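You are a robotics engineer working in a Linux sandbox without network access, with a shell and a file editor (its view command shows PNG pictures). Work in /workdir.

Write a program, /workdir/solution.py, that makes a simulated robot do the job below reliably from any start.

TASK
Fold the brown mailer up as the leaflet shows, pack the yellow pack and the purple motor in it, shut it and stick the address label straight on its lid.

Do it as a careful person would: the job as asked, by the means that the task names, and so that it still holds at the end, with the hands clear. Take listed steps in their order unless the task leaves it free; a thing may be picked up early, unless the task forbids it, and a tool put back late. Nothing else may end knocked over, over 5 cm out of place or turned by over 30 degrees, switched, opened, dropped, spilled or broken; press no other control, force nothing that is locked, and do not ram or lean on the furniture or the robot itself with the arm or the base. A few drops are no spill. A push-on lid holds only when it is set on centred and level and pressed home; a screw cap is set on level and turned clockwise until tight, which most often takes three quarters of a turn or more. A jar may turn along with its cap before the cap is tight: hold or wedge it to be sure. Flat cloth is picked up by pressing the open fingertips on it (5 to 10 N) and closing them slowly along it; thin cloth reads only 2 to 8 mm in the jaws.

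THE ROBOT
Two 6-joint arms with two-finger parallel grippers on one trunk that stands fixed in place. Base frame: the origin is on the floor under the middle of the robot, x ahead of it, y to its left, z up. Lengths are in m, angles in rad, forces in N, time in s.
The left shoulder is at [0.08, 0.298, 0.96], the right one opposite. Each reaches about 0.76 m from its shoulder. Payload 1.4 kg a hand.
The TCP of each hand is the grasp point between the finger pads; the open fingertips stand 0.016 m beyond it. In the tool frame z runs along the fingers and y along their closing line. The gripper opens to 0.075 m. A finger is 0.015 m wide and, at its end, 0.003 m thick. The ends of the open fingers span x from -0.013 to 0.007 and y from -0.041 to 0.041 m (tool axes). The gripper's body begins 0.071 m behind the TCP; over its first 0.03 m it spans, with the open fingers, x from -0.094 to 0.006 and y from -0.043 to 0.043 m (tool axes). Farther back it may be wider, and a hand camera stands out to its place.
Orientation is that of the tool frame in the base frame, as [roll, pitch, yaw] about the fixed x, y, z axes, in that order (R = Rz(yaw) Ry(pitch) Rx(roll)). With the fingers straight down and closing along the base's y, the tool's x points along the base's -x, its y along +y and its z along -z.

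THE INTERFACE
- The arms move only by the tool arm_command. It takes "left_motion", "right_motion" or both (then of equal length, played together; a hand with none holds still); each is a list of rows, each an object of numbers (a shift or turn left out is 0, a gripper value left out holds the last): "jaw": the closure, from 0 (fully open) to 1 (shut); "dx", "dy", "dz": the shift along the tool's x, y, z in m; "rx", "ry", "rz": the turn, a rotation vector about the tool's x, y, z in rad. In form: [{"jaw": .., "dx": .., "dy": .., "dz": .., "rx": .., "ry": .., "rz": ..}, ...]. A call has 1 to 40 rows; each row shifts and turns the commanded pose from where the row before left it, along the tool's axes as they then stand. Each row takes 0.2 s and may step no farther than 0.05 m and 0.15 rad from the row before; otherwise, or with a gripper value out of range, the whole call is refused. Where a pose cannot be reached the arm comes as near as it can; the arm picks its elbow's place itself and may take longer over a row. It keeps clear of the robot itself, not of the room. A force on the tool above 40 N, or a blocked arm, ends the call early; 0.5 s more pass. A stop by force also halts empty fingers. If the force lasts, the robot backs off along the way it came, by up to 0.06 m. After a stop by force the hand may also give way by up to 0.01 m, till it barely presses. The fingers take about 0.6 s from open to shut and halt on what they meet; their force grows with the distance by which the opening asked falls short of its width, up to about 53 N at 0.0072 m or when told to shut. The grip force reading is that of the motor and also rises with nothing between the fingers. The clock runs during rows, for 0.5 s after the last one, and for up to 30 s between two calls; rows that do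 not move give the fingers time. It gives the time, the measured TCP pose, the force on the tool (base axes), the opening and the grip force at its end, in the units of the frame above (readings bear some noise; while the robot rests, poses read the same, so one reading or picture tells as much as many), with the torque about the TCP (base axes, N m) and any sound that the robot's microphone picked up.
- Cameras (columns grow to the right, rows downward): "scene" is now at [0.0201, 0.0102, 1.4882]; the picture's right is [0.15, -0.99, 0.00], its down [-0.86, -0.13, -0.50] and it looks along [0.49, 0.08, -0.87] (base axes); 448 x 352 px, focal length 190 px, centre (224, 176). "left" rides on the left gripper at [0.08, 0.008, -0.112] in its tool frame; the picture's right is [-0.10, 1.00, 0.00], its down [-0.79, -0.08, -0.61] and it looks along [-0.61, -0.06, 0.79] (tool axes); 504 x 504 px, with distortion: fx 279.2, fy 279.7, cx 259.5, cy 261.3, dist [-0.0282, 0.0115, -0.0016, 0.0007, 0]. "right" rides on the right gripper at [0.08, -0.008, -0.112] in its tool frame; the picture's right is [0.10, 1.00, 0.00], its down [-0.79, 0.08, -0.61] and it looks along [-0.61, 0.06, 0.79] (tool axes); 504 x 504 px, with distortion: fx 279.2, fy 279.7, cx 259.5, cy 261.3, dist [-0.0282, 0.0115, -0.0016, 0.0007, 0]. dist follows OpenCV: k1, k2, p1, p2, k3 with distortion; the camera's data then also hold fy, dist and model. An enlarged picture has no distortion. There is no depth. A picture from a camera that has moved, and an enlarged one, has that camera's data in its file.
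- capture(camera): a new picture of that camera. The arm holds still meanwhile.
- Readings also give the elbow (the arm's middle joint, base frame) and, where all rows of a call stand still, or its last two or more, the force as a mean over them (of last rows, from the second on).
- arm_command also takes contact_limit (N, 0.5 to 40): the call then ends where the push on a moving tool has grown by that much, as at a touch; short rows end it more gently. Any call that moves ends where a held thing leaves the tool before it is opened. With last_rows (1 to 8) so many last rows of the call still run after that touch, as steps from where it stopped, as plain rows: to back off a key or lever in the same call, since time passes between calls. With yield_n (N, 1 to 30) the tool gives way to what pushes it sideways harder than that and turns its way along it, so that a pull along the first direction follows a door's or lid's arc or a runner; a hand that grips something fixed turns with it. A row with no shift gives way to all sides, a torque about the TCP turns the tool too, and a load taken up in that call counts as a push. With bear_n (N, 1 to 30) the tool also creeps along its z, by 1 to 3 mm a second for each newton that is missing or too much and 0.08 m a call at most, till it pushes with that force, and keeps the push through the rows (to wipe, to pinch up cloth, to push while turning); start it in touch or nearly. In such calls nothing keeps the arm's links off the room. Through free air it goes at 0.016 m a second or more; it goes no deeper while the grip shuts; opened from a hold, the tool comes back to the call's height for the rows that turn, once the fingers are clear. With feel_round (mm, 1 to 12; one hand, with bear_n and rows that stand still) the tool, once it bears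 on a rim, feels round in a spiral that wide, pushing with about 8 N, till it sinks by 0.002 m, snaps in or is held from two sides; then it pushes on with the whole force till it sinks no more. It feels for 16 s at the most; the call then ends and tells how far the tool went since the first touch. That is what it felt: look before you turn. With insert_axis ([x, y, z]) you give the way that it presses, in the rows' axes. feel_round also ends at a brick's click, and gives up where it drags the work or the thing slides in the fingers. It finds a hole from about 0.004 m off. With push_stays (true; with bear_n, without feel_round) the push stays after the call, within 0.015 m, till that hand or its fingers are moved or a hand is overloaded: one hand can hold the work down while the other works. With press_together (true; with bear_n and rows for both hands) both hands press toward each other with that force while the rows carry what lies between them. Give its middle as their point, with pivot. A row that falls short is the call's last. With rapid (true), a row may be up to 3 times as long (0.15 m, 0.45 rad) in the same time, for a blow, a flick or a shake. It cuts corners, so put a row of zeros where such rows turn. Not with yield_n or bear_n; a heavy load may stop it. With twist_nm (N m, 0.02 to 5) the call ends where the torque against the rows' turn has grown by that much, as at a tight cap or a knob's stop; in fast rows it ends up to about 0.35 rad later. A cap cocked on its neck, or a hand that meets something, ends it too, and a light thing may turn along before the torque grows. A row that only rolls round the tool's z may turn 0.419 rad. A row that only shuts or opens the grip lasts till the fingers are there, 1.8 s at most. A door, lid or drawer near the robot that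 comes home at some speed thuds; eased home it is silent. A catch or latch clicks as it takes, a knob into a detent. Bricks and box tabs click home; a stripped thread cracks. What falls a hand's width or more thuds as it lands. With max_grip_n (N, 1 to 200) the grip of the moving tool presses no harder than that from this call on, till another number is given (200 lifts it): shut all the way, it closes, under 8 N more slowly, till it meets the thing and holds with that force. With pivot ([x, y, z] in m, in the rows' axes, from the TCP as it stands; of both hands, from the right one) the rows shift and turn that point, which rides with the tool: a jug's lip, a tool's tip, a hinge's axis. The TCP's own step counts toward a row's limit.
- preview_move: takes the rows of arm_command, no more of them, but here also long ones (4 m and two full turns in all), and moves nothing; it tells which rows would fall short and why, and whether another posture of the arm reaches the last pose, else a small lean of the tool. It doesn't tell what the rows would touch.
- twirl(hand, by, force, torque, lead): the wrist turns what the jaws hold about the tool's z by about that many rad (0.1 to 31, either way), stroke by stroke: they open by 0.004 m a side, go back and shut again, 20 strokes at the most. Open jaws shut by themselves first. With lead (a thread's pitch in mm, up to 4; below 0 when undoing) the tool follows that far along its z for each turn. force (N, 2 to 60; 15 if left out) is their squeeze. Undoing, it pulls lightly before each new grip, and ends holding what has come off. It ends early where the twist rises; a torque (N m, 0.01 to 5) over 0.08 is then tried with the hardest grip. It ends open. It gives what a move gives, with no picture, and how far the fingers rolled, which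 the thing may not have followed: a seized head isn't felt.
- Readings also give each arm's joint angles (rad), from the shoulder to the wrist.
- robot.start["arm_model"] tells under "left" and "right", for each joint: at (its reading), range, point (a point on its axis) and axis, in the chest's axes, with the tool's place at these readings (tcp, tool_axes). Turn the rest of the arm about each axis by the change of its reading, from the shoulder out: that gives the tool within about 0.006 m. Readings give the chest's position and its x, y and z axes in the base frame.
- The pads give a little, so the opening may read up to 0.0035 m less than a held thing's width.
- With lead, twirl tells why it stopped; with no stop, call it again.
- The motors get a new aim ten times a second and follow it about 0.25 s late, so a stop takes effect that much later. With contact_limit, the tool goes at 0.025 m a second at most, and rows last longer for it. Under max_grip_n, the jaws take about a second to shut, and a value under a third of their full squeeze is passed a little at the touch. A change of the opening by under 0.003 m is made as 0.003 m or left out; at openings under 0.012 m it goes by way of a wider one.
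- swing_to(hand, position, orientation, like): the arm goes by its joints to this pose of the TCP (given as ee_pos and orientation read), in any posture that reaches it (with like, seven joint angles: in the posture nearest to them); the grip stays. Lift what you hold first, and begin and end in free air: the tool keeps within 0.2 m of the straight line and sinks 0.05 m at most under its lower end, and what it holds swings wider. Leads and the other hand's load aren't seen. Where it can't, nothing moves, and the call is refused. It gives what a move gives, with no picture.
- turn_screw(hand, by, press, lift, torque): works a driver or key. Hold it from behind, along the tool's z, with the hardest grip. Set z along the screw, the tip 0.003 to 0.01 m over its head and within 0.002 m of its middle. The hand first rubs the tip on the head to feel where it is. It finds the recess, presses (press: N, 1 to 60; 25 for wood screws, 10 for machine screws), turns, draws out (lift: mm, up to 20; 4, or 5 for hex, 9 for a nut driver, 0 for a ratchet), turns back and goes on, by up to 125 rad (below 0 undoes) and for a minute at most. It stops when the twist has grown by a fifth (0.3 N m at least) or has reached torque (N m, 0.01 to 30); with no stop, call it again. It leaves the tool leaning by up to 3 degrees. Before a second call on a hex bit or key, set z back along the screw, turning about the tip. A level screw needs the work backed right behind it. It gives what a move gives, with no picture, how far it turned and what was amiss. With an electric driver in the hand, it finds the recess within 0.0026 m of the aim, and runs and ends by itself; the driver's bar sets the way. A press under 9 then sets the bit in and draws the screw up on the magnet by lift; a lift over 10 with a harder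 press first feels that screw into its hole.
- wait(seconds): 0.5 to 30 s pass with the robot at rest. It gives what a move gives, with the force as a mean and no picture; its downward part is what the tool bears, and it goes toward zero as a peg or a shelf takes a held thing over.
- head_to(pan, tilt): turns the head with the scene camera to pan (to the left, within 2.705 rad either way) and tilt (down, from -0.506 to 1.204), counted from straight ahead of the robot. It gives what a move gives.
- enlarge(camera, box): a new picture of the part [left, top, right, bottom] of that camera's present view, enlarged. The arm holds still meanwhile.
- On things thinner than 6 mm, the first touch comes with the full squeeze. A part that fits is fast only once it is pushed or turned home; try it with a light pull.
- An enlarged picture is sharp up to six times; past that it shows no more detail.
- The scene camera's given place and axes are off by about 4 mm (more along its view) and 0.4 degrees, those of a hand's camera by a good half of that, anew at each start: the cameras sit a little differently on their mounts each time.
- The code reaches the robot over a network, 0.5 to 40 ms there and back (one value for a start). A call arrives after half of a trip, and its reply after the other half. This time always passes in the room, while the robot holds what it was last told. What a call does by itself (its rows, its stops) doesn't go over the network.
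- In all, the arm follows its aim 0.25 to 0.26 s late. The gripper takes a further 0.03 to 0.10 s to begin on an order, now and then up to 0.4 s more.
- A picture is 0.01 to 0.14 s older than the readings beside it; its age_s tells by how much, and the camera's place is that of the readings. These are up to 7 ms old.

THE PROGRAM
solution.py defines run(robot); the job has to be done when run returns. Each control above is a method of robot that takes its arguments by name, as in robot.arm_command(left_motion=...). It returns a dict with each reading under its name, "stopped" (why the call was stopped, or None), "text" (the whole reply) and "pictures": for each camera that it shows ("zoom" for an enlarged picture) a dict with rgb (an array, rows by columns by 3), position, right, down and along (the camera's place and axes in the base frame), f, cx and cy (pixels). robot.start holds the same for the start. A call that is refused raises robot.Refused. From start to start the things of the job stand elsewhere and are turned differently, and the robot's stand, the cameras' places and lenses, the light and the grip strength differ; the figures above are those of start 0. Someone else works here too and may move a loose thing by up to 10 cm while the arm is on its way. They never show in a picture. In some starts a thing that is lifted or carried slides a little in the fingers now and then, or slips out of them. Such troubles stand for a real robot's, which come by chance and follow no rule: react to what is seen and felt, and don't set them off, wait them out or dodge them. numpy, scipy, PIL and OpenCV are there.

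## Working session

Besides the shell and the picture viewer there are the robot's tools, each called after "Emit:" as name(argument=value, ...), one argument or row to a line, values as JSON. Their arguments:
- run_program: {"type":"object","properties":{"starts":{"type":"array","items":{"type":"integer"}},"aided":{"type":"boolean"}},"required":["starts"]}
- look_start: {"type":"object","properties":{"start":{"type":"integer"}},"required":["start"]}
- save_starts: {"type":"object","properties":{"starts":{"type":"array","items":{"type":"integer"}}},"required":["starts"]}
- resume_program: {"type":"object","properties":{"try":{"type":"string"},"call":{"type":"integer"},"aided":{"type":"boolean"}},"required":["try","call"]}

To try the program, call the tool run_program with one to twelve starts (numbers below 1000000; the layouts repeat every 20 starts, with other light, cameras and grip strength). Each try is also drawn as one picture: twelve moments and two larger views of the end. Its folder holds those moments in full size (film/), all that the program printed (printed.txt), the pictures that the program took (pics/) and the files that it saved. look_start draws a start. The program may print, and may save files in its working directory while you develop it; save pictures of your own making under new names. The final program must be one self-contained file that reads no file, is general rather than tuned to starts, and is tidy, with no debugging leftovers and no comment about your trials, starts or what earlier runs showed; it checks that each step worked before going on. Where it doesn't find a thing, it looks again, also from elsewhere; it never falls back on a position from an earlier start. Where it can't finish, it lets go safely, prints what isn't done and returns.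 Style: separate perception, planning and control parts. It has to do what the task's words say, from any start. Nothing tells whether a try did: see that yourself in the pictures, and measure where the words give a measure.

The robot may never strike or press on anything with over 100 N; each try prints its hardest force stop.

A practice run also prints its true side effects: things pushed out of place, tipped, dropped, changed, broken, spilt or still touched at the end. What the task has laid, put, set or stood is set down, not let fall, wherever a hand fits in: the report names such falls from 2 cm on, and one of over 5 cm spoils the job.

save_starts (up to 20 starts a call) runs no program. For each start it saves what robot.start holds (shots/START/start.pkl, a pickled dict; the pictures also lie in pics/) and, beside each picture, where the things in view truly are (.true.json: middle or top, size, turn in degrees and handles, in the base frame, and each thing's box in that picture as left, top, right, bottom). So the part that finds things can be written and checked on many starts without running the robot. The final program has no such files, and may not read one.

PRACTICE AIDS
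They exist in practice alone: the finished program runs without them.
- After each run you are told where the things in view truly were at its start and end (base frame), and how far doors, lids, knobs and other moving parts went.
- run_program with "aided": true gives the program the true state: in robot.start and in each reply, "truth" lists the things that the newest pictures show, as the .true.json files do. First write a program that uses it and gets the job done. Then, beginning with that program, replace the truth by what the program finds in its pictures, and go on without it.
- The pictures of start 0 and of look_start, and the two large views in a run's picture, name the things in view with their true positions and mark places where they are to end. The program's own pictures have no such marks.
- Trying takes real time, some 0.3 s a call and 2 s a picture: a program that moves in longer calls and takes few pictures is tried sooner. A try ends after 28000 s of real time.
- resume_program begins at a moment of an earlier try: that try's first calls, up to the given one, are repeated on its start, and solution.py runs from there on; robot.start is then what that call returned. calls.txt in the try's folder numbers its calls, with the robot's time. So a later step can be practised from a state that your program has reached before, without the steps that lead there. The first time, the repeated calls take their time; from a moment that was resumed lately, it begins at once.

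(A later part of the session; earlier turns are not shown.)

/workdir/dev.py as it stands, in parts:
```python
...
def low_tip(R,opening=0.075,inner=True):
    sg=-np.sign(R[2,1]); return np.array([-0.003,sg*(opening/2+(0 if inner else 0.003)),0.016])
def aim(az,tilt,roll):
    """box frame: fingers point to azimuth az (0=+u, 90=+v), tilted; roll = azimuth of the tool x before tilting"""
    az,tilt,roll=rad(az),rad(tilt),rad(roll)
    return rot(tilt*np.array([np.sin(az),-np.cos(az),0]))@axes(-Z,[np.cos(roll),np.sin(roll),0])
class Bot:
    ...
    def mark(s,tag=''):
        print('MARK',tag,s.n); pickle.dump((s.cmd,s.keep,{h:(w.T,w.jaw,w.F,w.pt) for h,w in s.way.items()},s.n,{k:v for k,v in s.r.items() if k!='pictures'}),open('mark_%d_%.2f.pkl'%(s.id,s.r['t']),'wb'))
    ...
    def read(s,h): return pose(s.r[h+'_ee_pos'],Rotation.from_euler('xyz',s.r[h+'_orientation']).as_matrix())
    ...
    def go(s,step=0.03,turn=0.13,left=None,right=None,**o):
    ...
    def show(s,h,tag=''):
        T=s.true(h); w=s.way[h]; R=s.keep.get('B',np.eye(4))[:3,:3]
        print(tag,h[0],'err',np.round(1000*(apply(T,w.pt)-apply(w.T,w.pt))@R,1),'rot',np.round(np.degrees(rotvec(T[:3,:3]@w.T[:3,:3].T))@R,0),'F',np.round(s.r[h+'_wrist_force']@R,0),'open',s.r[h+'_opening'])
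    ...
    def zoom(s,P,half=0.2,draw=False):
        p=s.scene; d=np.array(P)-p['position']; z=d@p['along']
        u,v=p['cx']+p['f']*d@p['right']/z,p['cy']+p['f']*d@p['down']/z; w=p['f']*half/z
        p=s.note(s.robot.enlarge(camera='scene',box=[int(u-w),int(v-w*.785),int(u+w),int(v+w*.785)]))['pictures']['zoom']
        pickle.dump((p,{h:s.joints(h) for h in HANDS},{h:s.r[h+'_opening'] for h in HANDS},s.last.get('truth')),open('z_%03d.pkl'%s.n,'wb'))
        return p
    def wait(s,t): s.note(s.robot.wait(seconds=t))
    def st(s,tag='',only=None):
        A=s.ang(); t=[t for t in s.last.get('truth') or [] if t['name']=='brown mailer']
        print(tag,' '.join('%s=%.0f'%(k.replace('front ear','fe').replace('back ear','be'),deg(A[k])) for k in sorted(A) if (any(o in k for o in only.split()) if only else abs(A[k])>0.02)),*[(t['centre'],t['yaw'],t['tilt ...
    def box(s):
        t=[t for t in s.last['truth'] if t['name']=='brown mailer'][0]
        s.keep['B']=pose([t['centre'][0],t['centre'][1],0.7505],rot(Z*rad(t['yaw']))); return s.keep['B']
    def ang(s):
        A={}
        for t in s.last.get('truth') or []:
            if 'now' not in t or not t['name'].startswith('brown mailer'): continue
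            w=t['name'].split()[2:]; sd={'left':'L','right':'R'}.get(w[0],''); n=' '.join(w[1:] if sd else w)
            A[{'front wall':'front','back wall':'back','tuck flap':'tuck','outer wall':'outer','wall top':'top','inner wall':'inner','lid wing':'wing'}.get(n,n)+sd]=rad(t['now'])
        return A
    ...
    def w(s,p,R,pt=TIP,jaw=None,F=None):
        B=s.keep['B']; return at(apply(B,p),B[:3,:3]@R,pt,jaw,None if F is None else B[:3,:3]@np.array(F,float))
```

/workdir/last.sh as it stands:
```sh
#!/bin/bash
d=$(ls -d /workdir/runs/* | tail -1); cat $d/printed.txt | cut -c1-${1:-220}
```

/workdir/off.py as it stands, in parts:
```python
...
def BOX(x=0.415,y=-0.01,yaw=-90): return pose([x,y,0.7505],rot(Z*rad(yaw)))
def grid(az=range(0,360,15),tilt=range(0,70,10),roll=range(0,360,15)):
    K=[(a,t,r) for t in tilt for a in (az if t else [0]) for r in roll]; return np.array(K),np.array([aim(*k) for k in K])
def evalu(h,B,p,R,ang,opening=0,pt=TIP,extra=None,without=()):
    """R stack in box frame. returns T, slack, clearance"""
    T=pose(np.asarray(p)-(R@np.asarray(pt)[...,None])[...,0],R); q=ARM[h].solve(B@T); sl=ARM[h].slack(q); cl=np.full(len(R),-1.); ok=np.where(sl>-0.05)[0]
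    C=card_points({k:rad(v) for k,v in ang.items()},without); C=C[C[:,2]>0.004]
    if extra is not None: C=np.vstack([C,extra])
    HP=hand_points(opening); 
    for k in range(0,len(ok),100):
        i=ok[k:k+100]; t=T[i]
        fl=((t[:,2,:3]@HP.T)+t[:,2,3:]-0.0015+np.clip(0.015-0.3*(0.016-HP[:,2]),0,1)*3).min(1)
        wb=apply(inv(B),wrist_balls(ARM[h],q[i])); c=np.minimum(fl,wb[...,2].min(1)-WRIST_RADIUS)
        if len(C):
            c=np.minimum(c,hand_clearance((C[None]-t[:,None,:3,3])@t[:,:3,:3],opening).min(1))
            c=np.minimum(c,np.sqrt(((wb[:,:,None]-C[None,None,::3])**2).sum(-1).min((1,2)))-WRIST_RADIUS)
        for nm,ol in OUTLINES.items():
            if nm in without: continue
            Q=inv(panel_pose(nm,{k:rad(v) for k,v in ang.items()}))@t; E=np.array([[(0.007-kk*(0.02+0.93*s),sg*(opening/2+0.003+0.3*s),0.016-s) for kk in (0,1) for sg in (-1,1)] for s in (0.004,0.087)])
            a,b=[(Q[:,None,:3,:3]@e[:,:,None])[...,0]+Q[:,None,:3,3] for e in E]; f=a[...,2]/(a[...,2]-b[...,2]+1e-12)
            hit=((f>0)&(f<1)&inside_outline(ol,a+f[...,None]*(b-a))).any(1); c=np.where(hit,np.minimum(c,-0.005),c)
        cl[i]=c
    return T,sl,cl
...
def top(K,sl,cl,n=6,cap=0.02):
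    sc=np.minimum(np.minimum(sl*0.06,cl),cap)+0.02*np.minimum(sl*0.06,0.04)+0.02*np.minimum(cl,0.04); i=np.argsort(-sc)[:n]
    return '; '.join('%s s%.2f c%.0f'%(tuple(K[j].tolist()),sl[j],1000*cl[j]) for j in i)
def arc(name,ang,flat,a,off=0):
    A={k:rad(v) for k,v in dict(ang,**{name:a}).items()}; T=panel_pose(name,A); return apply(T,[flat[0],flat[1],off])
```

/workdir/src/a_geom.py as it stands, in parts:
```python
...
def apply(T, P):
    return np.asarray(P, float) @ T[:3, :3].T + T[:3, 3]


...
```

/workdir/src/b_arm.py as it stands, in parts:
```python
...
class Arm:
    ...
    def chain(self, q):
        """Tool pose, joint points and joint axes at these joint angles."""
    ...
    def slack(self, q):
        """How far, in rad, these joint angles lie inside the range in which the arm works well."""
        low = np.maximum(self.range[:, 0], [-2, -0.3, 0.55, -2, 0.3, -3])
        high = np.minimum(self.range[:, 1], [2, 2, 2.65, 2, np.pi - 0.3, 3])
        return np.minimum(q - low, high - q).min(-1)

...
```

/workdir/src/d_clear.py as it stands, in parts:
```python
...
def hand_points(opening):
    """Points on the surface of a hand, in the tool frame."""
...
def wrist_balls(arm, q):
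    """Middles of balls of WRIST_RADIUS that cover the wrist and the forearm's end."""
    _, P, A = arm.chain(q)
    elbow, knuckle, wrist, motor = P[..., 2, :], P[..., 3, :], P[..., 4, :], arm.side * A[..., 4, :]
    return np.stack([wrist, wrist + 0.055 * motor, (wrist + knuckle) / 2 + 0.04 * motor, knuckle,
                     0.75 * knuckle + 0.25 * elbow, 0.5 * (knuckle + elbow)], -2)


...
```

View /workdir/v/a.png

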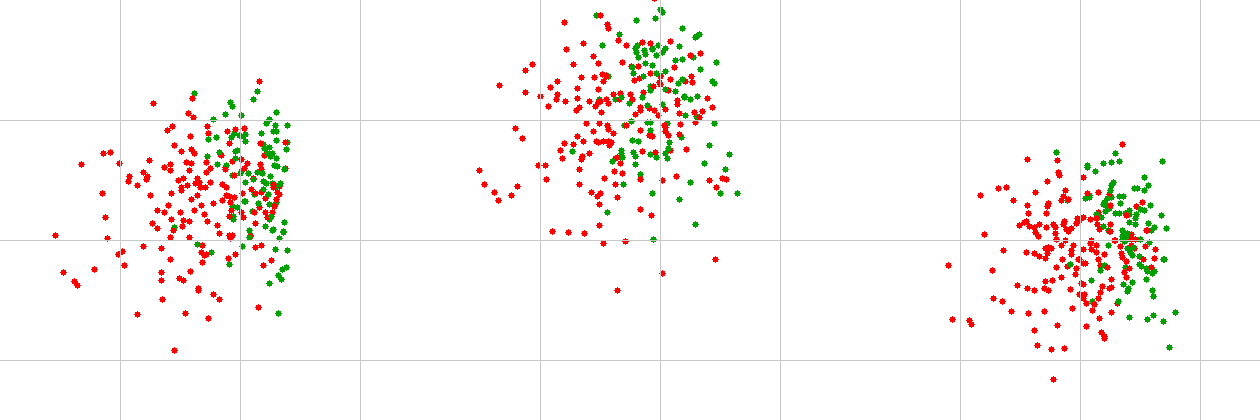

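```bash
cd /workdir && cat > o2.py <<'E'
exec(open('/workdir/off.py').read())
O=pickle.load(open('runs/024_start3/probe.pkl','rb')); A=ARM['left']
q=np.array([o[0] for o in O]); bad=np.array(['body' in o[1] for o in O]); ok=~bad
T,P,_=A.chain(q)
HP=hand_points(0.075); allp=np.array([apply(t,HP) for t in T]); wb=wrist_balls(A,q); best=[]
rho=lambda p: np.hypot(p[...,0]-0.06,p[...,1]-0.3)
for x0 in np.arange(0.1,0.23,0.005):
  for z0 in np.arange(0.82,0.93,0.01):
   for zl in (0,0.8,0.84,0.86):
    f=lambda p: np.hypot(np.maximum(p[...,0]-x0,0),np.maximum(np.maximum(p[...,2]-z0,zl-p[...,2]),0))
    d=np.minimum(f(allp).min(1),f(wb).min(1)-WRIST_RADIUS)
    for qm in np.arange(2.4,3.05,0.05):
        pr=(d<0.005)|(q[:,2]>qm); best.append((int(3*(bad&~pr).sum()+(ok&pr).sum()),int((bad&~pr).sum()),round(x0,3),round(z0,3),zl,round(qm,2)))
print(np.array(sorted(best)[:8]))
_,_,x0,z0,zl,qm=sorted(best)[0]; f=lambda p: np.hypot(np.maximum(p[...,0]-x0,0),np.maximum(np.maximum(p[...,2]-z0,zl-p[...,2]),0))
d=np.minimum(f(allp).min(1),f(wb).min(1)-WRIST_RADIUS); pr=(d<0.005)|(q[:,2]>qm)
for i in np.where(bad&~pr)[0]: print(q[i].round(2),P[i,4].round(2),d[i].round(3),O[i][1][70:130])
print()
for i in np.where(ok&pr)[0][:14]: print(q[i].round(2),P[i,4].round(2),d[i].round(3))
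E
python3 o2.py
```

```text
[[26.     3.     0.16   0.85   0.     3.   ]
 [26.     4.     0.16   0.85   0.8    3.   ]
 [27.     2.     0.165  0.85   0.8    3.   ]
 [28.     3.     0.16   0.85   0.     2.95 ]
 [28.     3.     0.16   0.85   0.8    2.9  ]
 [28.     4.     0.16   0.85   0.8    2.95 ]
 [29.     2.     0.165  0.85   0.     3.   ]
 [29.     2.     0.165  0.85   0.8    2.95 ]]
[ 0.64 -0.25  2.7   0.51  1.93 -0.05] [0.2  0.2  0.99] 0.007 's body; short by 0.024 m and 0.105 rad; no clear posture re
[ 0.33 -0.1   2.63  0.54  1.85  0.16] [0.24 0.24 0.98] 0.037 's body; short by 0.016 m and 0.017 rad; no clear posture re
[ 0.56 -0.34  2.59  0.56  1.69 -0.06] [0.22 0.2  1.03] 0.045 's body; short by 0.003 m and 0.017 rad; no clear posture re

[ 1.11  0.43  2.49 -0.67  2.23  0.23] [0.19 0.03 0.93] 0.0
[ 0.19 -0.06  3.   -0.18  1.99 -0.69] [0.2  0.27 0.93] 0.002
[-0.26 -0.18  2.95 -0.29  1.87  0.61] [0.22 0.34 0.96] 0.004
[1.01 0.36 2.22 0.58 2.55 0.52] [0.21 0.05 0.96] 0.0
[ 1.22  0.7   2.03  0.55  2.32 -1.23] [ 0.18 -0.01  0.89] 0.002
[1.11 0.63 1.92 0.47 2.02 0.18] [ 0.22 -0.03  0.93] 0.0
[ 0.95  0.62  2.79 -1.21  1.91 -0.77] [0.19 0.12 0.88] 0.004
[ 0.65  0.02  2.78 -0.31  1.92 -0.03] [0.23 0.17 0.95] 0.0
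[ 0.15 -0.45  2.96  0.08  1.46 -0.88] [0.2  0.28 0.97] 0.001
[1.2  0.62 1.66 1.05 2.16 1.8 ] [ 0.2  -0.06  0.99] 0.0
[-0.39 -0.29  2.86  0.3   1.14 -1.38] [0.2  0.36 0.97] 0.0
[ 1.34  1.06  1.24  1.05  2.57 -0.97] [ 0.16 -0.15  0.9 ] -0.001
[1.14 0.54 1.97 1.17 2.44 1.2 ] [0.19 0.02 0.96] 0.0
[ 1.1   0.61  2.09 -0.14  2.28  1.18] [ 0.23 -0.03  0.92] 0.001
```

```bash
cd /workdir
sed -i 's/\[-2, -0.3, 0.55, -2, 0.3, -3\]/[-2, -0.15, 0.55, -2, 0.3, -3]/; s/\[2, 2, 2.65, 2, np.pi - 0.3, 3\]/[2, 2, 2.8, 2, np.pi - 0.3, 3]/' src/b_arm.py
python3 - <<'E'
s=open('off.py').read()
s=s.replace("        if len(C):\n","""        pl=lambda p: np.hypot(np.maximum(p[...,0]-0.17,0),np.maximum(p[...,2]-0.86,0))
        c=np.minimum(c,np.minimum(pl(apply(B,(t[:,None,:3,:3]@HP[:,:,None])[...,0]+t[:,None,:3,3])).min(1),pl(apply(B,wb)).min(1)-WRIST_RADIUS)-0.005)
        if len(C):\n""")
open('off.py','w').write(s)
E
cat > o1.py <<'E'
exec(open('/workdir/off.py').read())
K,R=grid()
for x in (0.36,0.415):
  B=BOX(x)
  print(x,[ (t,evalu('left',B,(-0.04,-0.125,0.002),aim(90,t,180)[None],{},0.02,low_tip(aim(90,t,180),0.02))[1:]) for t in (10,25,35)])
  for a,pa in ((21,10),(45,45),(70,70)):
    T,sl,cl=evalu('left',B,arc('front',{},(-0.04,-0.108),pa,-0.006),R,{'front':a}); print(a,(cl[sl>0.1]>0.003).sum(),top(K,sl,cl,5))
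E
python3 o1.py
```

```text
0.36 [(10, (array([0.7109]), array([0.0053]))), (25, (array([0.6577]), array([-0.005]))), (35, (array([0.6064]), array([-0.005])))]
21 0 (165, 10, 210) s0.73 c-5; (165, 10, 135) s0.79 c-5; (315, 10, 180) s0.74 c-5; (315, 10, 195) s0.76 c-5; (150, 10, 285) s0.76 c-5
45 339 (270, 30, 270) s0.28 c9; (285, 30, 285) s0.45 c8; (270, 20, 270) s0.47 c8; (285, 20, 285) s0.59 c8; (270, 10, 270) s0.65 c8
70 681 (90, 30, 180) s0.59 c17; (75, 30, 180) s0.49 c16; (105, 30, 180) s0.70 c15; (45, 40, 180) s0.23 c13; (60, 30, 180) s0.42 c13
0.415 [(10, (array([0.7848]), array([0.045]))), (25, (array([0.7321]), array([0.0338]))), (35, (array([0.6554]), array([0.0081])))]
21 0 (75, 40, 180) s0.45 c1; (105, 30, 210) s0.76 c-5; (75, 20, 225) s0.69 c-5; (105, 30, 150) s0.75 c-5; (105, 30, 135) s0.75 c-5
45 527 (60, 50, 180) s0.21 c10; (75, 50, 195) s0.37 c9; (285, 30, 285) s0.25 c8; (270, 20, 270) s0.31 c8; (90, 40, 165) s0.64 c8
70 883 (90, 40, 180) s0.66 c23; (105, 40, 180) s0.59 c21; (75, 40, 180) s0.52 c22; (75, 50, 180) s0.40 c28; (90, 50, 180) s0.50 c20
```

```bash
cd /workdir && cat > solution.py <<'E'
exec(open('/workdir/dev.py').read())
def run(robot):
    b=Bot(robot,3); B=b.box(); c=B[:3,3]; w=b.w
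    RH=aim(195,25,300); H=np.array([0.04,0.0,0.0015]); RA=aim(90,30,180); op=0.03; pt=low_tip(RA,op); u=-0.04
    b.go(right=[w(H+[0,0,0.08],RH,jaw=1),w(H+[0,0,0.004],RH)],left=[w((u,-0.123,0.06),RA,pt,jaw=1-op/0.075),w((u,-0.123,0.004),RA,pt)])
    b.zoom(c,0.3)
    b.go(right=[w(H,RH,F=[0,0,-12])],left=[w((u,-0.123,0.0),RA,pt,F=[0,0,-3])]); b.show('left')
    b.go(left=[w((u,-0.1165,0.0),RA,pt,F=[0,3,-3])],step=0.004);  b.show('left')
    b.go(left=[w((u,-0.1165,0.0),RA,pt,F=[0,9,-3])],right=[w(H,RH,F=[0,-3,-12])]); b.show('left'); b.show('right'); b.st()
    def arc(a,F=9,r=0.065,t=3.2): a=rad(a); return w((u,-0.0515-r*np.cos(a),r*np.sin(a)),RA,pt,F=[0,F*np.cos(a)+t*np.sin(a),-F*np.sin(a)+t*np.cos(a)])
    for a in (0,5,10,20,30,40):
        b.go(left=[arc(a,t=min(3.2,0.3*a))],step=0.006); b.show('left',a); b.st('    ')
    b.go(left=[arc(35,0,t=0),arc(35,0,r=0.08,t=0)],right=[w(H,RH,F=[0,0,-12])]); b.st('released')
    def sw(a,r=0.053,t=0): 
        a=rad(a); return w((u,-0.0515-r*np.cos(a)-0.002*np.sin(a),r*np.sin(a)-0.002*np.cos(a)),RA,pt,F=[0,t*np.sin(a),t*np.cos(a)])
    b.go(left=[sw(10,0.08),sw(4,0.075),sw(5,0.058)]); b.show('left'); b.st('under'); b.mark()
    last=10
    for top in (30,60,100,130,140):
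        b.go(left=[sw(a,t=3) for a in range(last+10,top+1,10)],step=0.015); b.show('left',top); b.show('right'); b.st('    '); last=top
    b.zoom(c,0.25); b.mark()
    b.go(right=[w(H,RH),w(H+[0.03,0.03,0.04],RH),w(H+[0.08,0.0,0.1],RH)]); b.st('B off'); b.show('left')
    for a,t in ((150,3),(160,3),(170,3),(172,6),(172,10)):
        b.go(left=[sw(a,t=t)],step=0.015); b.show('left',a); b.st('    ')
    b.wait(10)
    b.go(left=[sw(a,t=2) for a in (170,150,130)]+[sw(a) for a in (110,90,70)],step=0.02); b.st('rest'); b.zoom(c,0.25); b.mark()
E
```

```text
(no output)
```

Emit:
run_program(
  starts=[3],
  aided=true,
)

```text
start 3: the program ran to its end; ended at 41 s after 28 calls; force stops 0; side effects: none; picture: runs/025_start3/film.png
truly, at the start (base frame, m): brown mailer middle [0.415, -0.01, 0.75], turned -90.0 degrees; yellow pack middle [0.58, 0.354, 0.762], turned -41.0 degrees; brown mailer inside top [0.419, -0.01, 0.752], turned -90.0 degrees; purple motor middle [0.569, 0.187, 0.767], turned 68.0 degrees; address label middle [0.418, -0.325, 0.824], turned -90.0 degrees; brown mailer left inner wall middle [0.415, 0.177, 0.75], turned to -0.0 degrees (shut 90.0, open 0.0); brown mailer left wall top middle [0.415, 0.142, 0.75], turned to -0.0 degrees (shut 90.0, open 0.0); brown mailer right front ear middle [0.332, -0.113, 0.75], turned to -0.0 degrees (shut 90.0, open 0.0); brown mailer left front ear middle [0.332, 0.093, 0.75], turned to -0.0 degrees (shut 90.0, open 0.0); brown mailer left outer wall middle [0.415, 0.106, 0.75], turned to -0.0 degrees (shut 90.0, open 0.0); brown mailer right wall top middle [0.415, -0.162, 0.75], turned to -0.0 degrees (shut 90.0, open 0.0); brown mailer right outer wall middle [0.415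, -0.126, 0.75], turned to 0.0 degrees (shut 90.0, open 0.0); brown mailer right inner wall middle [0.415, -0.197, 0.75], turned to -0.0 degrees (shut 90.0, open 0.0); brown mailer front wall middle [0.331, -0.01, 0.75], turned to 0.0 degrees (shut 90.0, open 0.0); brown mailer left back ear middle [0.498, 0.093, 0.75], turned to 0.0 degrees (shut 90.0, open 0.0); brown mailer right back ear middle [0.498, -0.113, 0.75], turned to 0.0 degrees (shut 90.0, open 0.0)
truly, at the end (base frame, m): brown mailer middle [0.42, -0.012, 0.75], turned -93.0 degrees; yellow pack middle [0.58, 0.354, 0.762], turned -41.0 degrees; brown mailer inside top [0.424, -0.012, 0.752], turned -93.0 degrees; purple motor middle [0.569, 0.187, 0.767], turned 68.0 degrees; address label middle [0.418, -0.325, 0.824], turned -90.0 degrees; brown mailer front wall middle [0.336, -0.007, 0.75], turned to 0.0 degrees (shut 90.0, open 0.0); brown mailer left front ear middle [0.342, 0.095, 0.751], turned to 0.0 degrees (shut 90.0, open 0.0); brown mailer right outer wall middle [0.414, -0.127, 0.75], turned to 0.0 degrees (shut 90.0, open 0.0); brown mailer right wall top middle [0.412, -0.163, 0.75], turned to -0.0 degrees (shut 90.0, open 0.0); brown mailer left outer wall middle [0.426, 0.104, 0.751], turned to 0.0 degrees (shut 90.0, open 0.0); brown mailer right inner wall middle [0.411, -0.198, 0.75], turned to -0.0 degrees (shut 90.0, open 0.0); brown mailer right front ear middle [0.332, -0.11, 0.75], turned to 0.0 degrees (shut 90.0, open 0.0); brown mailer right back ear middle [0.497, -0.118, 0.75], turned to 0.0 degrees (shut 90.0, open 0.0); brown mailer left wall top middle [0.427, 0.14, 0.751], turned to -0.0 degrees (shut 90.0, open 0.0); parcel board middle [0.49, -0.01, 0.744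], turned -90.0 degrees; brown mailer left inner wall middle [0.429, 0.175, 0.751], turned to -0.0 degrees (shut 90.0, open 0.0)
truly, parts that move: brown mailer left inner wall turns from 90 (shut) to 0 (open) degrees: -0 at the start, -0 to -0 on the way, -0 at the end; brown mailer left wall top turns from 90 (shut) to 0 (open) degrees: -0 at the start, -0 to -0 on the way, -0 at the end; brown mailer right front ear turns from 90 (shut) to 0 (open) degrees: -0 at the start, -0 to -0 on the way, 0 at the end; brown mailer left front ear turns from 90 (shut) to 0 (open) degrees: -0 at the start, -0 to -0 on the way, 0 at the end; brown mailer left outer wall turns from 90 (shut) to 0 (open) degrees: -0 at the start, -0 to -0 on the way, 0 at the end; brown mailer right wall top turns from 90 (shut) to 0 (open) degrees: -0 at the start, -0 to -0 on the way, -0 at the end; brown mailer right outer wall turns from 90 (shut) to 0 (open) degrees: 0 at the start, 0 to 0 on the way, 0 at the end; brown mailer right inner wall turns from 90 (shut) to 0 (open) degrees: -0 at the start, -0 to -0 on the way, -0 at the end
 F [ 0.  3. 11.] open 0.0
  ([0.419, -0.011, 0.75], -92.0, 0)
0 l err [ 7.3 37.  20.2] rot [ 9. -2.  2.] F [ 1.  1. -1.] open 0.0304
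      ([0.42, -0.012, 0.75], -93.0, 0)
5 l err [ 9.  40.7 23.7] rot [10. -2.  2.] F [ 2. -1. -1.] open 0.0304
      ([0.42, -0.012, 0.75], -93.0, 0)
10 l err [10.6 43.1 27.2] rot [11. -2.  2.] F [-0. -0.  0.] open 0.0304
      ([0.42, -0.012, 0.75], -93.0, 0)
20 l err [ 9.1 43.  22.8] rot [10. -2.  3.] F [-1. -0. -0.] open 0.0304
      ([0.42, -0.012, 0.75], -93.0, 0)
30 l err [ 5.6 38.1 17.4] rot [ 9. -2.  2.] F [0. 0. 1.] open 0.0304
      ([0.42, -0.012, 0.75], -93.0, 0)
40 l err [ 4.4 33.8 11.3] rot [ 8. -1.  2.] F [-2. -1. -1.] open 0.0304
      ([0.42, -0.012, 0.75], -93.0, 0)
released  ([0.42, -0.012, 0.75], -93.0, 0)
 l err [-1.2  0.8  2.3] rot [ 0. -0.  0.] F [-1. -1.  0.] open 0.0304
under  ([0.42, -0.012, 0.75], -93.0, 0)
MARK  13
30 l err [ 4.8 11.5 10. ] rot [ 3. -1.  0.] F [ 2.  0. -1.] open 0.0304
 r err [ 4.  -0.8 -2.6] rot [-0. -1. -0.] F [ 0.  0. 12.] open 0.0
      ([0.42, -0.012, 0.75], -93.0, 0)
60 l err [ 4.4 15.1  9.4] rot [ 4. -1.  0.] F [ 1. -1. -1.] open 0.0304
 r err [ 4.  -0.8 -2.6] rot [-0. -1. -0.] F [ 0. -1. 12.] open 0.0
      ([0.42, -0.012, 0.75], -93.0, 0)
100 l err [ 3.6 13.2  7.8] rot [ 3. -1.  1.] F [-1. -1. -0.] open 0.0304
 r err [ 4.  -0.8 -2.6] rot [-0. -1. -0.] F [-0. -0. 12.] open 0.0
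      ([0.42, -0.012, 0.75], -93.0, 0)
130 l err [0.7 6.  0.8] rot [ 1. -0.  0.] F [-2. -2.  1.] open 0.0304
 r err [ 4.  -0.8 -2.6] rot [-0. -1. -0.] F [ 1.  0. 12.] open 0.0
      ([0.42, -0.012, 0.75], -93.0, 0)
140 l err [-0.2  2.8 -2.8] rot [ 1. -0.  0.] F [-1. -2. -0.] open 0.0304
 r err [ 4.  -0.8 -2.6] rot [-0. -1. -0.] F [ 0.  0. 12.] open 0.0
      ([0.42, -0.012, 0.75], -93.0, 0)
MARK  19
B off  ([0.42, -0.012, 0.75], -93.0, 0)
 l err [-0.4  3.  -2.7] rot [ 1. -0.  0.] F [-0. -1.  1.] open 0.0304
150 l err [-2.  -0.5 -4.9] rot [-0.  0.  0.] F [-1. -2.  0.] open 0.0304
      ([0.42, -0.012, 0.75], -93.0, 0)
160 l err [-2.7 -4.6 -6. ] rot [-1.  0.  0.] F [-1. -1.  1.] open 0.0304
      ([0.42, -0.012, 0.75], -93.0, 0)
170 l err [-4.6 -7.6 -7.7] rot [-2.  1.  0.] F [-1. -2.  2.] open 0.0304
      ([0.42, -0.012, 0.75], -93.0, 0)
172 l err [-3.8 -8.2 -6.7] rot [-2.  1. -0.] F [-2. -1.  6.] open 0.0304
      ([0.42, -0.012, 0.75], -93.0, 0)
172 l err [-3.5 -9.5 -8.4] rot [-2.  0. -0.] F [ 0. -1.  9.] open 0.03
      ([0.42, -0.012, 0.75], -93.0, 0)
rest  ([0.42, -0.012, 0.75], -93.0, 0)
MARK  28
```

```bash
cd /workdir && ./last.sh | head -20
```

```text
 l err [-1.6 -1.9 -0.2] rot [-1.  0.  0.] F [-0.  0.  3.] open 0.0304
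 l err [-0.9  1.7  0.9] rot [ 0. -0.  0.] F [-1. -3.  3.] open 0.0304
 l err [-2.   8.   2.1] rot [2. 0. 0.] F [ 0. -5.  1.] open 0.0308
 r err [ 3.1 -3.4 -2.4] rot [-1. -1. -0.] F [ 0.  3. 11.] open 0.0
  ([0.419, -0.011, 0.75], -92.0, 0)
0 l err [ 7.3 37.  20.2] rot [ 9. -2.  2.] F [ 1.  1. -1.] open 0.0304
      ([0.42, -0.012, 0.75], -93.0, 0)
5 l err [ 9.  40.7 23.7] rot [10. -2.  2.] F [ 2. -1. -1.] open 0.0304
      ([0.42, -0.012, 0.75], -93.0, 0)
10 l err [10.6 43.1 27.2] rot [11. -2.  2.] F [-0. -0.  0.] open 0.0304
      ([0.42, -0.012, 0.75], -93.0, 0)
20 l err [ 9.1 43.  22.8] rot [10. -2.  3.] F [-1. -0. -0.] open 0.0304
      ([0.42, -0.012, 0.75], -93.0, 0)
30 l err [ 5.6 38.1 17.4] rot [ 9. -2.  2.] F [0. 0. 1.] open 0.0304
      ([0.42, -0.012, 0.75], -93.0, 0)
40 l err [ 4.4 33.8 11.3] rot [ 8. -1.  2.] F [-2. -1. -1.] open 0.0304
      ([0.42, -0.012, 0.75], -93.0, 0)
released  ([0.42, -0.012, 0.75], -93.0, 0)
 l err [-1.2  0.8  2.3] rot [ 0. -0.  0.] F [-1. -1.  0.] open 0.0304
under  ([0.42, -0.012, 0.75], -93.0, 0)
```

```bash
cd /workdir && cat > solution.py <<'E'
exec(open('/workdir/dev.py').read())
def run(robot):
    b=Bot(robot,3); B=b.box(); c=B[:3,3]; w=b.w
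    RH=aim(180,25,0); H=np.array([0.03,-0.015,0.0015]); RA=aim(90,30,180); op=0.03; pt=low_tip(RA,op); u=0.025; ph=np.array([0.007,0,0.016])
    b.go(right=[w(H+[0,0,0.08],RH,ph,jaw=1-0.03/0.075),w(H+[0,0,0.004],RH,ph)],left=[w((u,-0.123,0.06),RA,pt,jaw=1-op/0.075),w((u,-0.123,0.004),RA,pt)])
    b.zoom(c,0.3)
    def arc(a,F=9,r=0.065,t=3.2): a=rad(a); return w((u,-0.0515-r*np.cos(a),r*np.sin(a)),RA,pt,F=[0,F*np.cos(a)+t*np.sin(a),-F*np.sin(a)+t*np.cos(a)])
    for N in (3,4.5,6,8,10):
        b.box()
        b.go(left=[w((u,-0.125,0.01),RA,pt),w((u,-0.123,0.0),RA,pt,F=[0,0,-3])],right=[w(H,RH,ph,F=[0,0,-20])])
        b.go(left=[w((u,-0.1165,0.0),RA,pt,F=[0,3,-3])],step=0.004)
        b.go(left=[w((u,-0.1165,0.0),RA,pt,F=[0,N,-3])],right=[w(H,RH,ph,F=[0,-0.4*N,-20])]); b.show('left',N); b.show('right'); b.st()
        for a in (0,4,8,12,16,22,30,40):
            b.go(left=[arc(a,N,t=min(3.,0.27*a))],step=0.006); b.show('left',a); b.st('    ','front')
            if b.ang()['front']<rad(a)/3-0.02: break
        else: break
        b.go(left=[arc(20,0,t=0),arc(20,0,r=0.08,t=0)],right=[w(H,RH,ph,F=[0,0,-20])]); b.st('released')
    b.go(left=[arc(35,0,t=0),arc(35,0,r=0.08,t=0)],right=[w(H,RH,ph,F=[0,0,-20])]); b.st('released'); b.mark()
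    b.go(right=[w(H,RH,ph),w(H+[0,0,0.02],RH,ph)]); b.st()
E
```

```text
(no output)
```

Emit:
run_program(
  starts=[3],
  aided=true,
)

```text
start 3: the program ran to its end; ended at 35 s after 34 calls; force stops 0; side effects: none; picture: runs/026_start3/film.png
truly, at the start (base frame, m): brown mailer middle [0.415, -0.01, 0.75], turned -90.0 degrees; yellow pack middle [0.58, 0.354, 0.762], turned -41.0 degrees; brown mailer inside top [0.419, -0.01, 0.752], turned -90.0 degrees; purple motor middle [0.569, 0.187, 0.767], turned 68.0 degrees; address label middle [0.418, -0.325, 0.824], turned -90.0 degrees; brown mailer left inner wall middle [0.415, 0.177, 0.75], turned to -0.0 degrees (shut 90.0, open 0.0); brown mailer left wall top middle [0.415, 0.142, 0.75], turned to -0.0 degrees (shut 90.0, open 0.0); brown mailer right front ear middle [0.332, -0.113, 0.75], turned to -0.0 degrees (shut 90.0, open 0.0); brown mailer left front ear middle [0.332, 0.093, 0.75], turned to -0.0 degrees (shut 90.0, open 0.0); brown mailer left outer wall middle [0.415, 0.106, 0.75], turned to -0.0 degrees (shut 90.0, open 0.0); brown mailer right wall top middle [0.415, -0.162, 0.75], turned to -0.0 degrees (shut 90.0, open 0.0); brown mailer right outer wall middle [0.415, -0.126, 0.75], turned to 0.0 degrees (shut 90.0, open 0.0); brown mailer right inner wall middle [0.415, -0.197, 0.75], turned to -0.0 degrees (shut 90.0, open 0.0); brown mailer front wall middle [0.331, -0.01, 0.75], turned to 0.0 degrees (shut 90.0, open 0.0); brown mailer left back ear middle [0.498, 0.093, 0.75], turned to 0.0 degrees (shut 90.0, open 0.0); brown mailer right back ear middle [0.498, -0.113, 0.75], turned to 0.0 degrees (shut 90.0, open 0.0)
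truly, at the end (base frame, m): brown mailer middle [0.415, -0.01, 0.75], turned -90.0 degrees; yellow pack middle [0.58, 0.354, 0.762], turned -41.0 degrees; brown mailer inside top [0.419, -0.01, 0.752], turned -90.0 degrees; purple motor middle [0.569, 0.187, 0.767], turned 68.0 degrees; address label middle [0.418, -0.325, 0.824], turned -90.0 degrees; brown mailer left front ear middle [0.332, 0.093, 0.75], turned to -0.0 degrees (shut 90.0, open 0.0); brown mailer front wall middle [0.331, -0.01, 0.75], turned to 0.0 degrees (shut 90.0, open 0.0); brown mailer left outer wall middle [0.415, 0.106, 0.75], turned to -0.0 degrees (shut 90.0, open 0.0); brown mailer left wall top middle [0.415, 0.142, 0.75], turned to -0.0 degrees (shut 90.0, open 0.0); brown mailer left inner wall middle [0.415, 0.177, 0.75], turned to -0.0 degrees (shut 90.0, open 0.0); brown mailer right front ear middle [0.332, -0.113, 0.75], turned to -0.0 degrees (shut 90.0, open 0.0); brown mailer right outer wall middle [0.415, -0.126, 0.75], turned to 0.0 degrees (shut 90.0, open 0.0); brown mailer right back ear middle [0.498, -0.113, 0.75], turned to 0.0 degrees (shut 90.0, open 0.0); brown mailer left back ear middle [0.498, 0.093, 0.75], turned to 0.0 degrees (shut 90.0, open 0.0); brown mailer right wall top middle [0.415, -0.162, 0.75], turned to -0.0 degrees (shut 90.0, open 0.0); brown mailer back wall middle [0.499, -0.01, 0.75], turned to -0.0 degrees (shut 90.0, open 0.0)
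truly, parts that move: brown mailer left inner wall turns from 90 (shut) to 0 (open) degrees: -0 at the start, -0 to -0 on the way, -0 at the end; brown mailer left wall top turns from 90 (shut) to 0 (open) degrees: -0 at the start, -0 to -0 on the way, -0 at the end; brown mailer right front ear turns from 90 (shut) to 0 (open) degrees: -0 at the start, -0 to -0 on the way, -0 at the end; brown mailer left front ear turns from 90 (shut) to 0 (open) degrees: -0 at the start, -0 to -0 on the way, -0 at the end; brown mailer left outer wall turns from 90 (shut) to 0 (open) degrees: -0 at the start, -0 to -0 on the way, -0 at the end; brown mailer right wall top turns from 90 (shut) to 0 (open) degrees: -0 at the start, -0 to -0 on the way, -0 at the end; brown mailer right outer wall turns from 90 (shut) to 0 (open) degrees: 0 at the start, 0 to 0 on the way, 0 at the end; brown mailer right inner wall turns from 90 (shut) to 0 (open) degrees: -0 at the start, -0 to -0 on the way, -0 at the end
 hand out of reach, approached as far as the arm can: row 2 (row 2: the arm would meet the other arm; short by 0.005 m and 0.017 rad)']
6 l err [-112.5   14.6  117.9] rot [-11.  -9.  42.] F [ 0. -1. -0.] open 0.0304
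 r err [ 44.3 -44.9 139.4] rot [ -9.  -9. -37.] F [-1.  2. -0.] open 0.0304
  ([0.415, -0.01, 0.75], -90.0, 0)
TEXT ['left hand out of reach, approached as far as the arm can: row 1 (row 1: the arm would meet the other arm; short by 0.005 m and 0.017 rad)']
0 l err [-112.    15.   118.3] rot [-11. -10.  42.] F [-1. -0.  0.] open 0.0304
     front=0 feL=-0 feR=-0 ([0.415, -0.01, 0.75], -90.0, 0)
4 l err [-114.2   18.8  118.2] rot [-10.  -9.  42.] F [-0.  1.  0.] open 0.0304
     front=0 feL=-0 feR=-0 ([0.415, -0.01, 0.75], -90.0, 0)
released  ([0.415, -0.01, 0.75], -90.0, 0)
TEXT ['right hand out of reach, approached as far as the arm can: row 3 (row 3: the arm would meet the other arm; short by 0.007 m and 0.035 rad)']
8 l err [-114.1   13.1  112.1] rot [-10.  -9.  42.] F [1. 1. 0.] open 0.0304
 r err [ 42.2 -45.3 140.4] rot [ -9.  -9. -37.] F [-1.  0.  1.] open 0.0304
  ([0.415, -0.01, 0.75], -90.0, 0)
TEXT ['left hand out of reach, approached as far as the arm can: row 2 (row 2: the arm would meet the other arm; short by 0.007 m and 0.017 rad)']
0 l err [-116.1   16.1  113.3] rot [-10.  -9.  42.] F [ 1. -1.  1.] open 0.0304
     front=0 feL=-0 feR=-0 ([0.415, -0.01, 0.75], -90.0, 0)
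4 l err [-118.5   18.6  111.9] rot [-10.  -9.  42.] F [-0.  0.  0.] open 0.0304
     front=0 feL=-0 feR=-0 ([0.415, -0.01, 0.75], -90.0, 0)
released  ([0.415, -0.01, 0.75], -90.0, 0)
TEXT ['right hand out of reach, approached as far as the arm can: row 4 (row 4: the arm would meet the other arm; short by 0.005 m and 0.017 rad)']
10 l err [-119.3   14.9  108.5] rot [-10.  -9.  43.] F [-2. -2. -1.] open 0.0304
 r err [ 43.  -48.  140.1] rot [ -9.  -9. -37.] F [ 3. -3. -2.] open 0.0304
  ([0.415, -0.01, 0.75], -90.0, 0)
TEXT ['left hand out of reach, approached as far as the arm can: row 1 (row 1: the arm would meet the other arm; short by 0.004 m and 0.017 rad)']
0 l err [-118.5   16.5  109.3] rot [-10.  -9.  43.] F [-1. -0.  1.] open 0.0304
     front=0 feL=-0 feR=-0 ([0.415, -0.01, 0.75], -90.0, 0)
4 l err [-121.2   18.7  108. ] rot [-10.  -8.  43.] F [-0.  0. -1.] open 0.0304
     front=0 feL=-0 feR=-0 ([0.415, -0.01, 0.75], -90.0, 0)
released  ([0.415, -0.01, 0.75], -90.0, 0)
released  ([0.415, -0.01, 0.75], -90.0, 0)
MARK  33
  ([0.415, -0.01, 0.75], -90.0, 0)
```

```bash
cd /workdir && ./last.sh | head -40
```

```text
TEXT ['left hand out of reach, approached as far as the arm can: row 8 (row 8: the arm would meet the other arm; short by 0.021 m and 0.122 rad)', 'right hand out of reach, approached as far as the arm can: row 8 (row 8:
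TEXT ['right hand out of reach, approached as far as the arm can: row 1 (row 1: the arm would meet the other arm; short by 0.009 m and 0.035 rad)']
TEXT ['left hand out of reach, approached as far as the arm can: row 1 (row 1: the arm would meet the other arm; short by 0.008 m and 0.017 rad)']
TEXT ['right hand out of reach, approached as far as the arm can: row 1 (row 1: the arm would meet the other arm; short by 0.011 m and 0.035 rad)']
3 l err [-107.8   15.2  125.9] rot [-11. -10.  41.] F [-1. -0.  0.] open 0.0304
 r err [ 43.9 -42.5 141.5] rot [ -8.  -9. -37.] F [-0. -0.  0.] open 0.0304
  ([0.415, -0.01, 0.75], -90.0, 0)
TEXT ['left hand out of reach, approached as far as the arm can: row 1 (row 1: the arm would meet the other arm; short by 0.006 m and 0.017 rad)']
0 l err [-107.8   15.2  125.9] rot [-11. -10.  41.] F [-0.  0. -0.] open 0.0304
     front=0 feL=-0 feR=-0 ([0.415, -0.01, 0.75], -90.0, 0)
4 l err [-109.7   18.1  125.6] rot [-11. -10.  41.] F [ 1.  1. -1.] open 0.0304
     front=0 feL=-0 feR=-0 ([0.415, -0.01, 0.75], -90.0, 0)
released  ([0.415, -0.01, 0.75], -90.0, 0)
4.5 l err [-108.8   10.8  119.1] rot [-12. -10.  41.] F [2. 1. 1.] open 0.0304
 r err [ 42.6 -45.4 138.2] rot [ -8.  -9. -37.] F [-1.  4.  2.] open 0.0304
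  ([0.415, -0.01, 0.75], -90.0, 0)
TEXT ['left hand out of reach, approached as far as the arm can: row 2 (row 2: the arm would meet the other arm; short by 0.003 m and 0.017 rad)']
0 l err [-111.8   17.1  123.3] rot [-10.  -9.  42.] F [-3. -1. -0.] open 0.0304
     front=0 feL=-0 feR=-0 ([0.415, -0.01, 0.75], -90.0, 0)
4 l err [-113.6   20.3  124.2] rot [-10.  -9.  42.] F [ 0.  1. -2.] open 0.0304
     front=0 feL=-0 feR=-0 ([0.415, -0.01, 0.75], -90.0, 0)
released  ([0.415, -0.01, 0.75], -90.0, 0)
TEXT ['right hand out of reach, approached as far as the arm can: row 2 (row 2: the arm would meet the other arm; short by 0.005 m and 0.017 rad)']
6 l err [-112.5   14.6  117.9] rot [-11.  -9.  42.] F [ 0. -1. -0.] open 0.0304
 r err [ 44.3 -44.9 139.4] rot [ -9.  -9. -37.] F [-1.  2. -0.] open 0.0304
  ([0.415, -0.01, 0.75], -90.0, 0)
TEXT ['left hand out of reach, approached as far as the arm can: row 1 (row 1: the arm would meet the other arm; short by 0.005 m and 0.017 rad)']
0 l err [-112.    15.   118.3] rot [-11. -10.  42.] F [-1. -0.  0.] open 0.0304
     front=0 feL=-0 feR=-0 ([0.415, -0.01, 0.75], -90.0, 0)
4 l err [-114.2   18.8  118.2] rot [-10.  -9.  42.] F [-0.  1.  0.] open 0.0304
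     front=0 feL=-0 feR=-0 ([0.415, -0.01, 0.75], -90.0, 0)
released  ([0.415, -0.01, 0.75], -90.0, 0)
TEXT ['right hand out of reach, approached as far as the arm can: row 3 (row 3: the arm would meet the other arm; short by 0.007 m and 0.035 rad)']
8 l err [-114.1   13.1  112.1] rot [-10.  -9.  42.] F [1. 1. 0.] open 0.0304
 r err [ 42.2 -45.3 140.4] rot [ -9.  -9. -37.] F [-1.  0.  1.] open 0.0304
  ([0.415, -0.01, 0.75], -90.0, 0)
TEXT ['left hand out of reach, approached as far as the arm can: row 2 (row 2: the arm would meet the other arm; short by 0.007 m and 0.017 rad)']
0 l err [-116.1   16.1  113.3] rot [-10.  -9.  42.] F [ 1. -1.  1.] open 0.0304
     front=0 feL=-0 feR=-0 ([0.415, -0.01, 0.75], -90.0, 0)
4 l err [-118.5   18.6  111.9] rot [-10.  -9.  42.] F [-0.  0.  0.] open 0.0304
```

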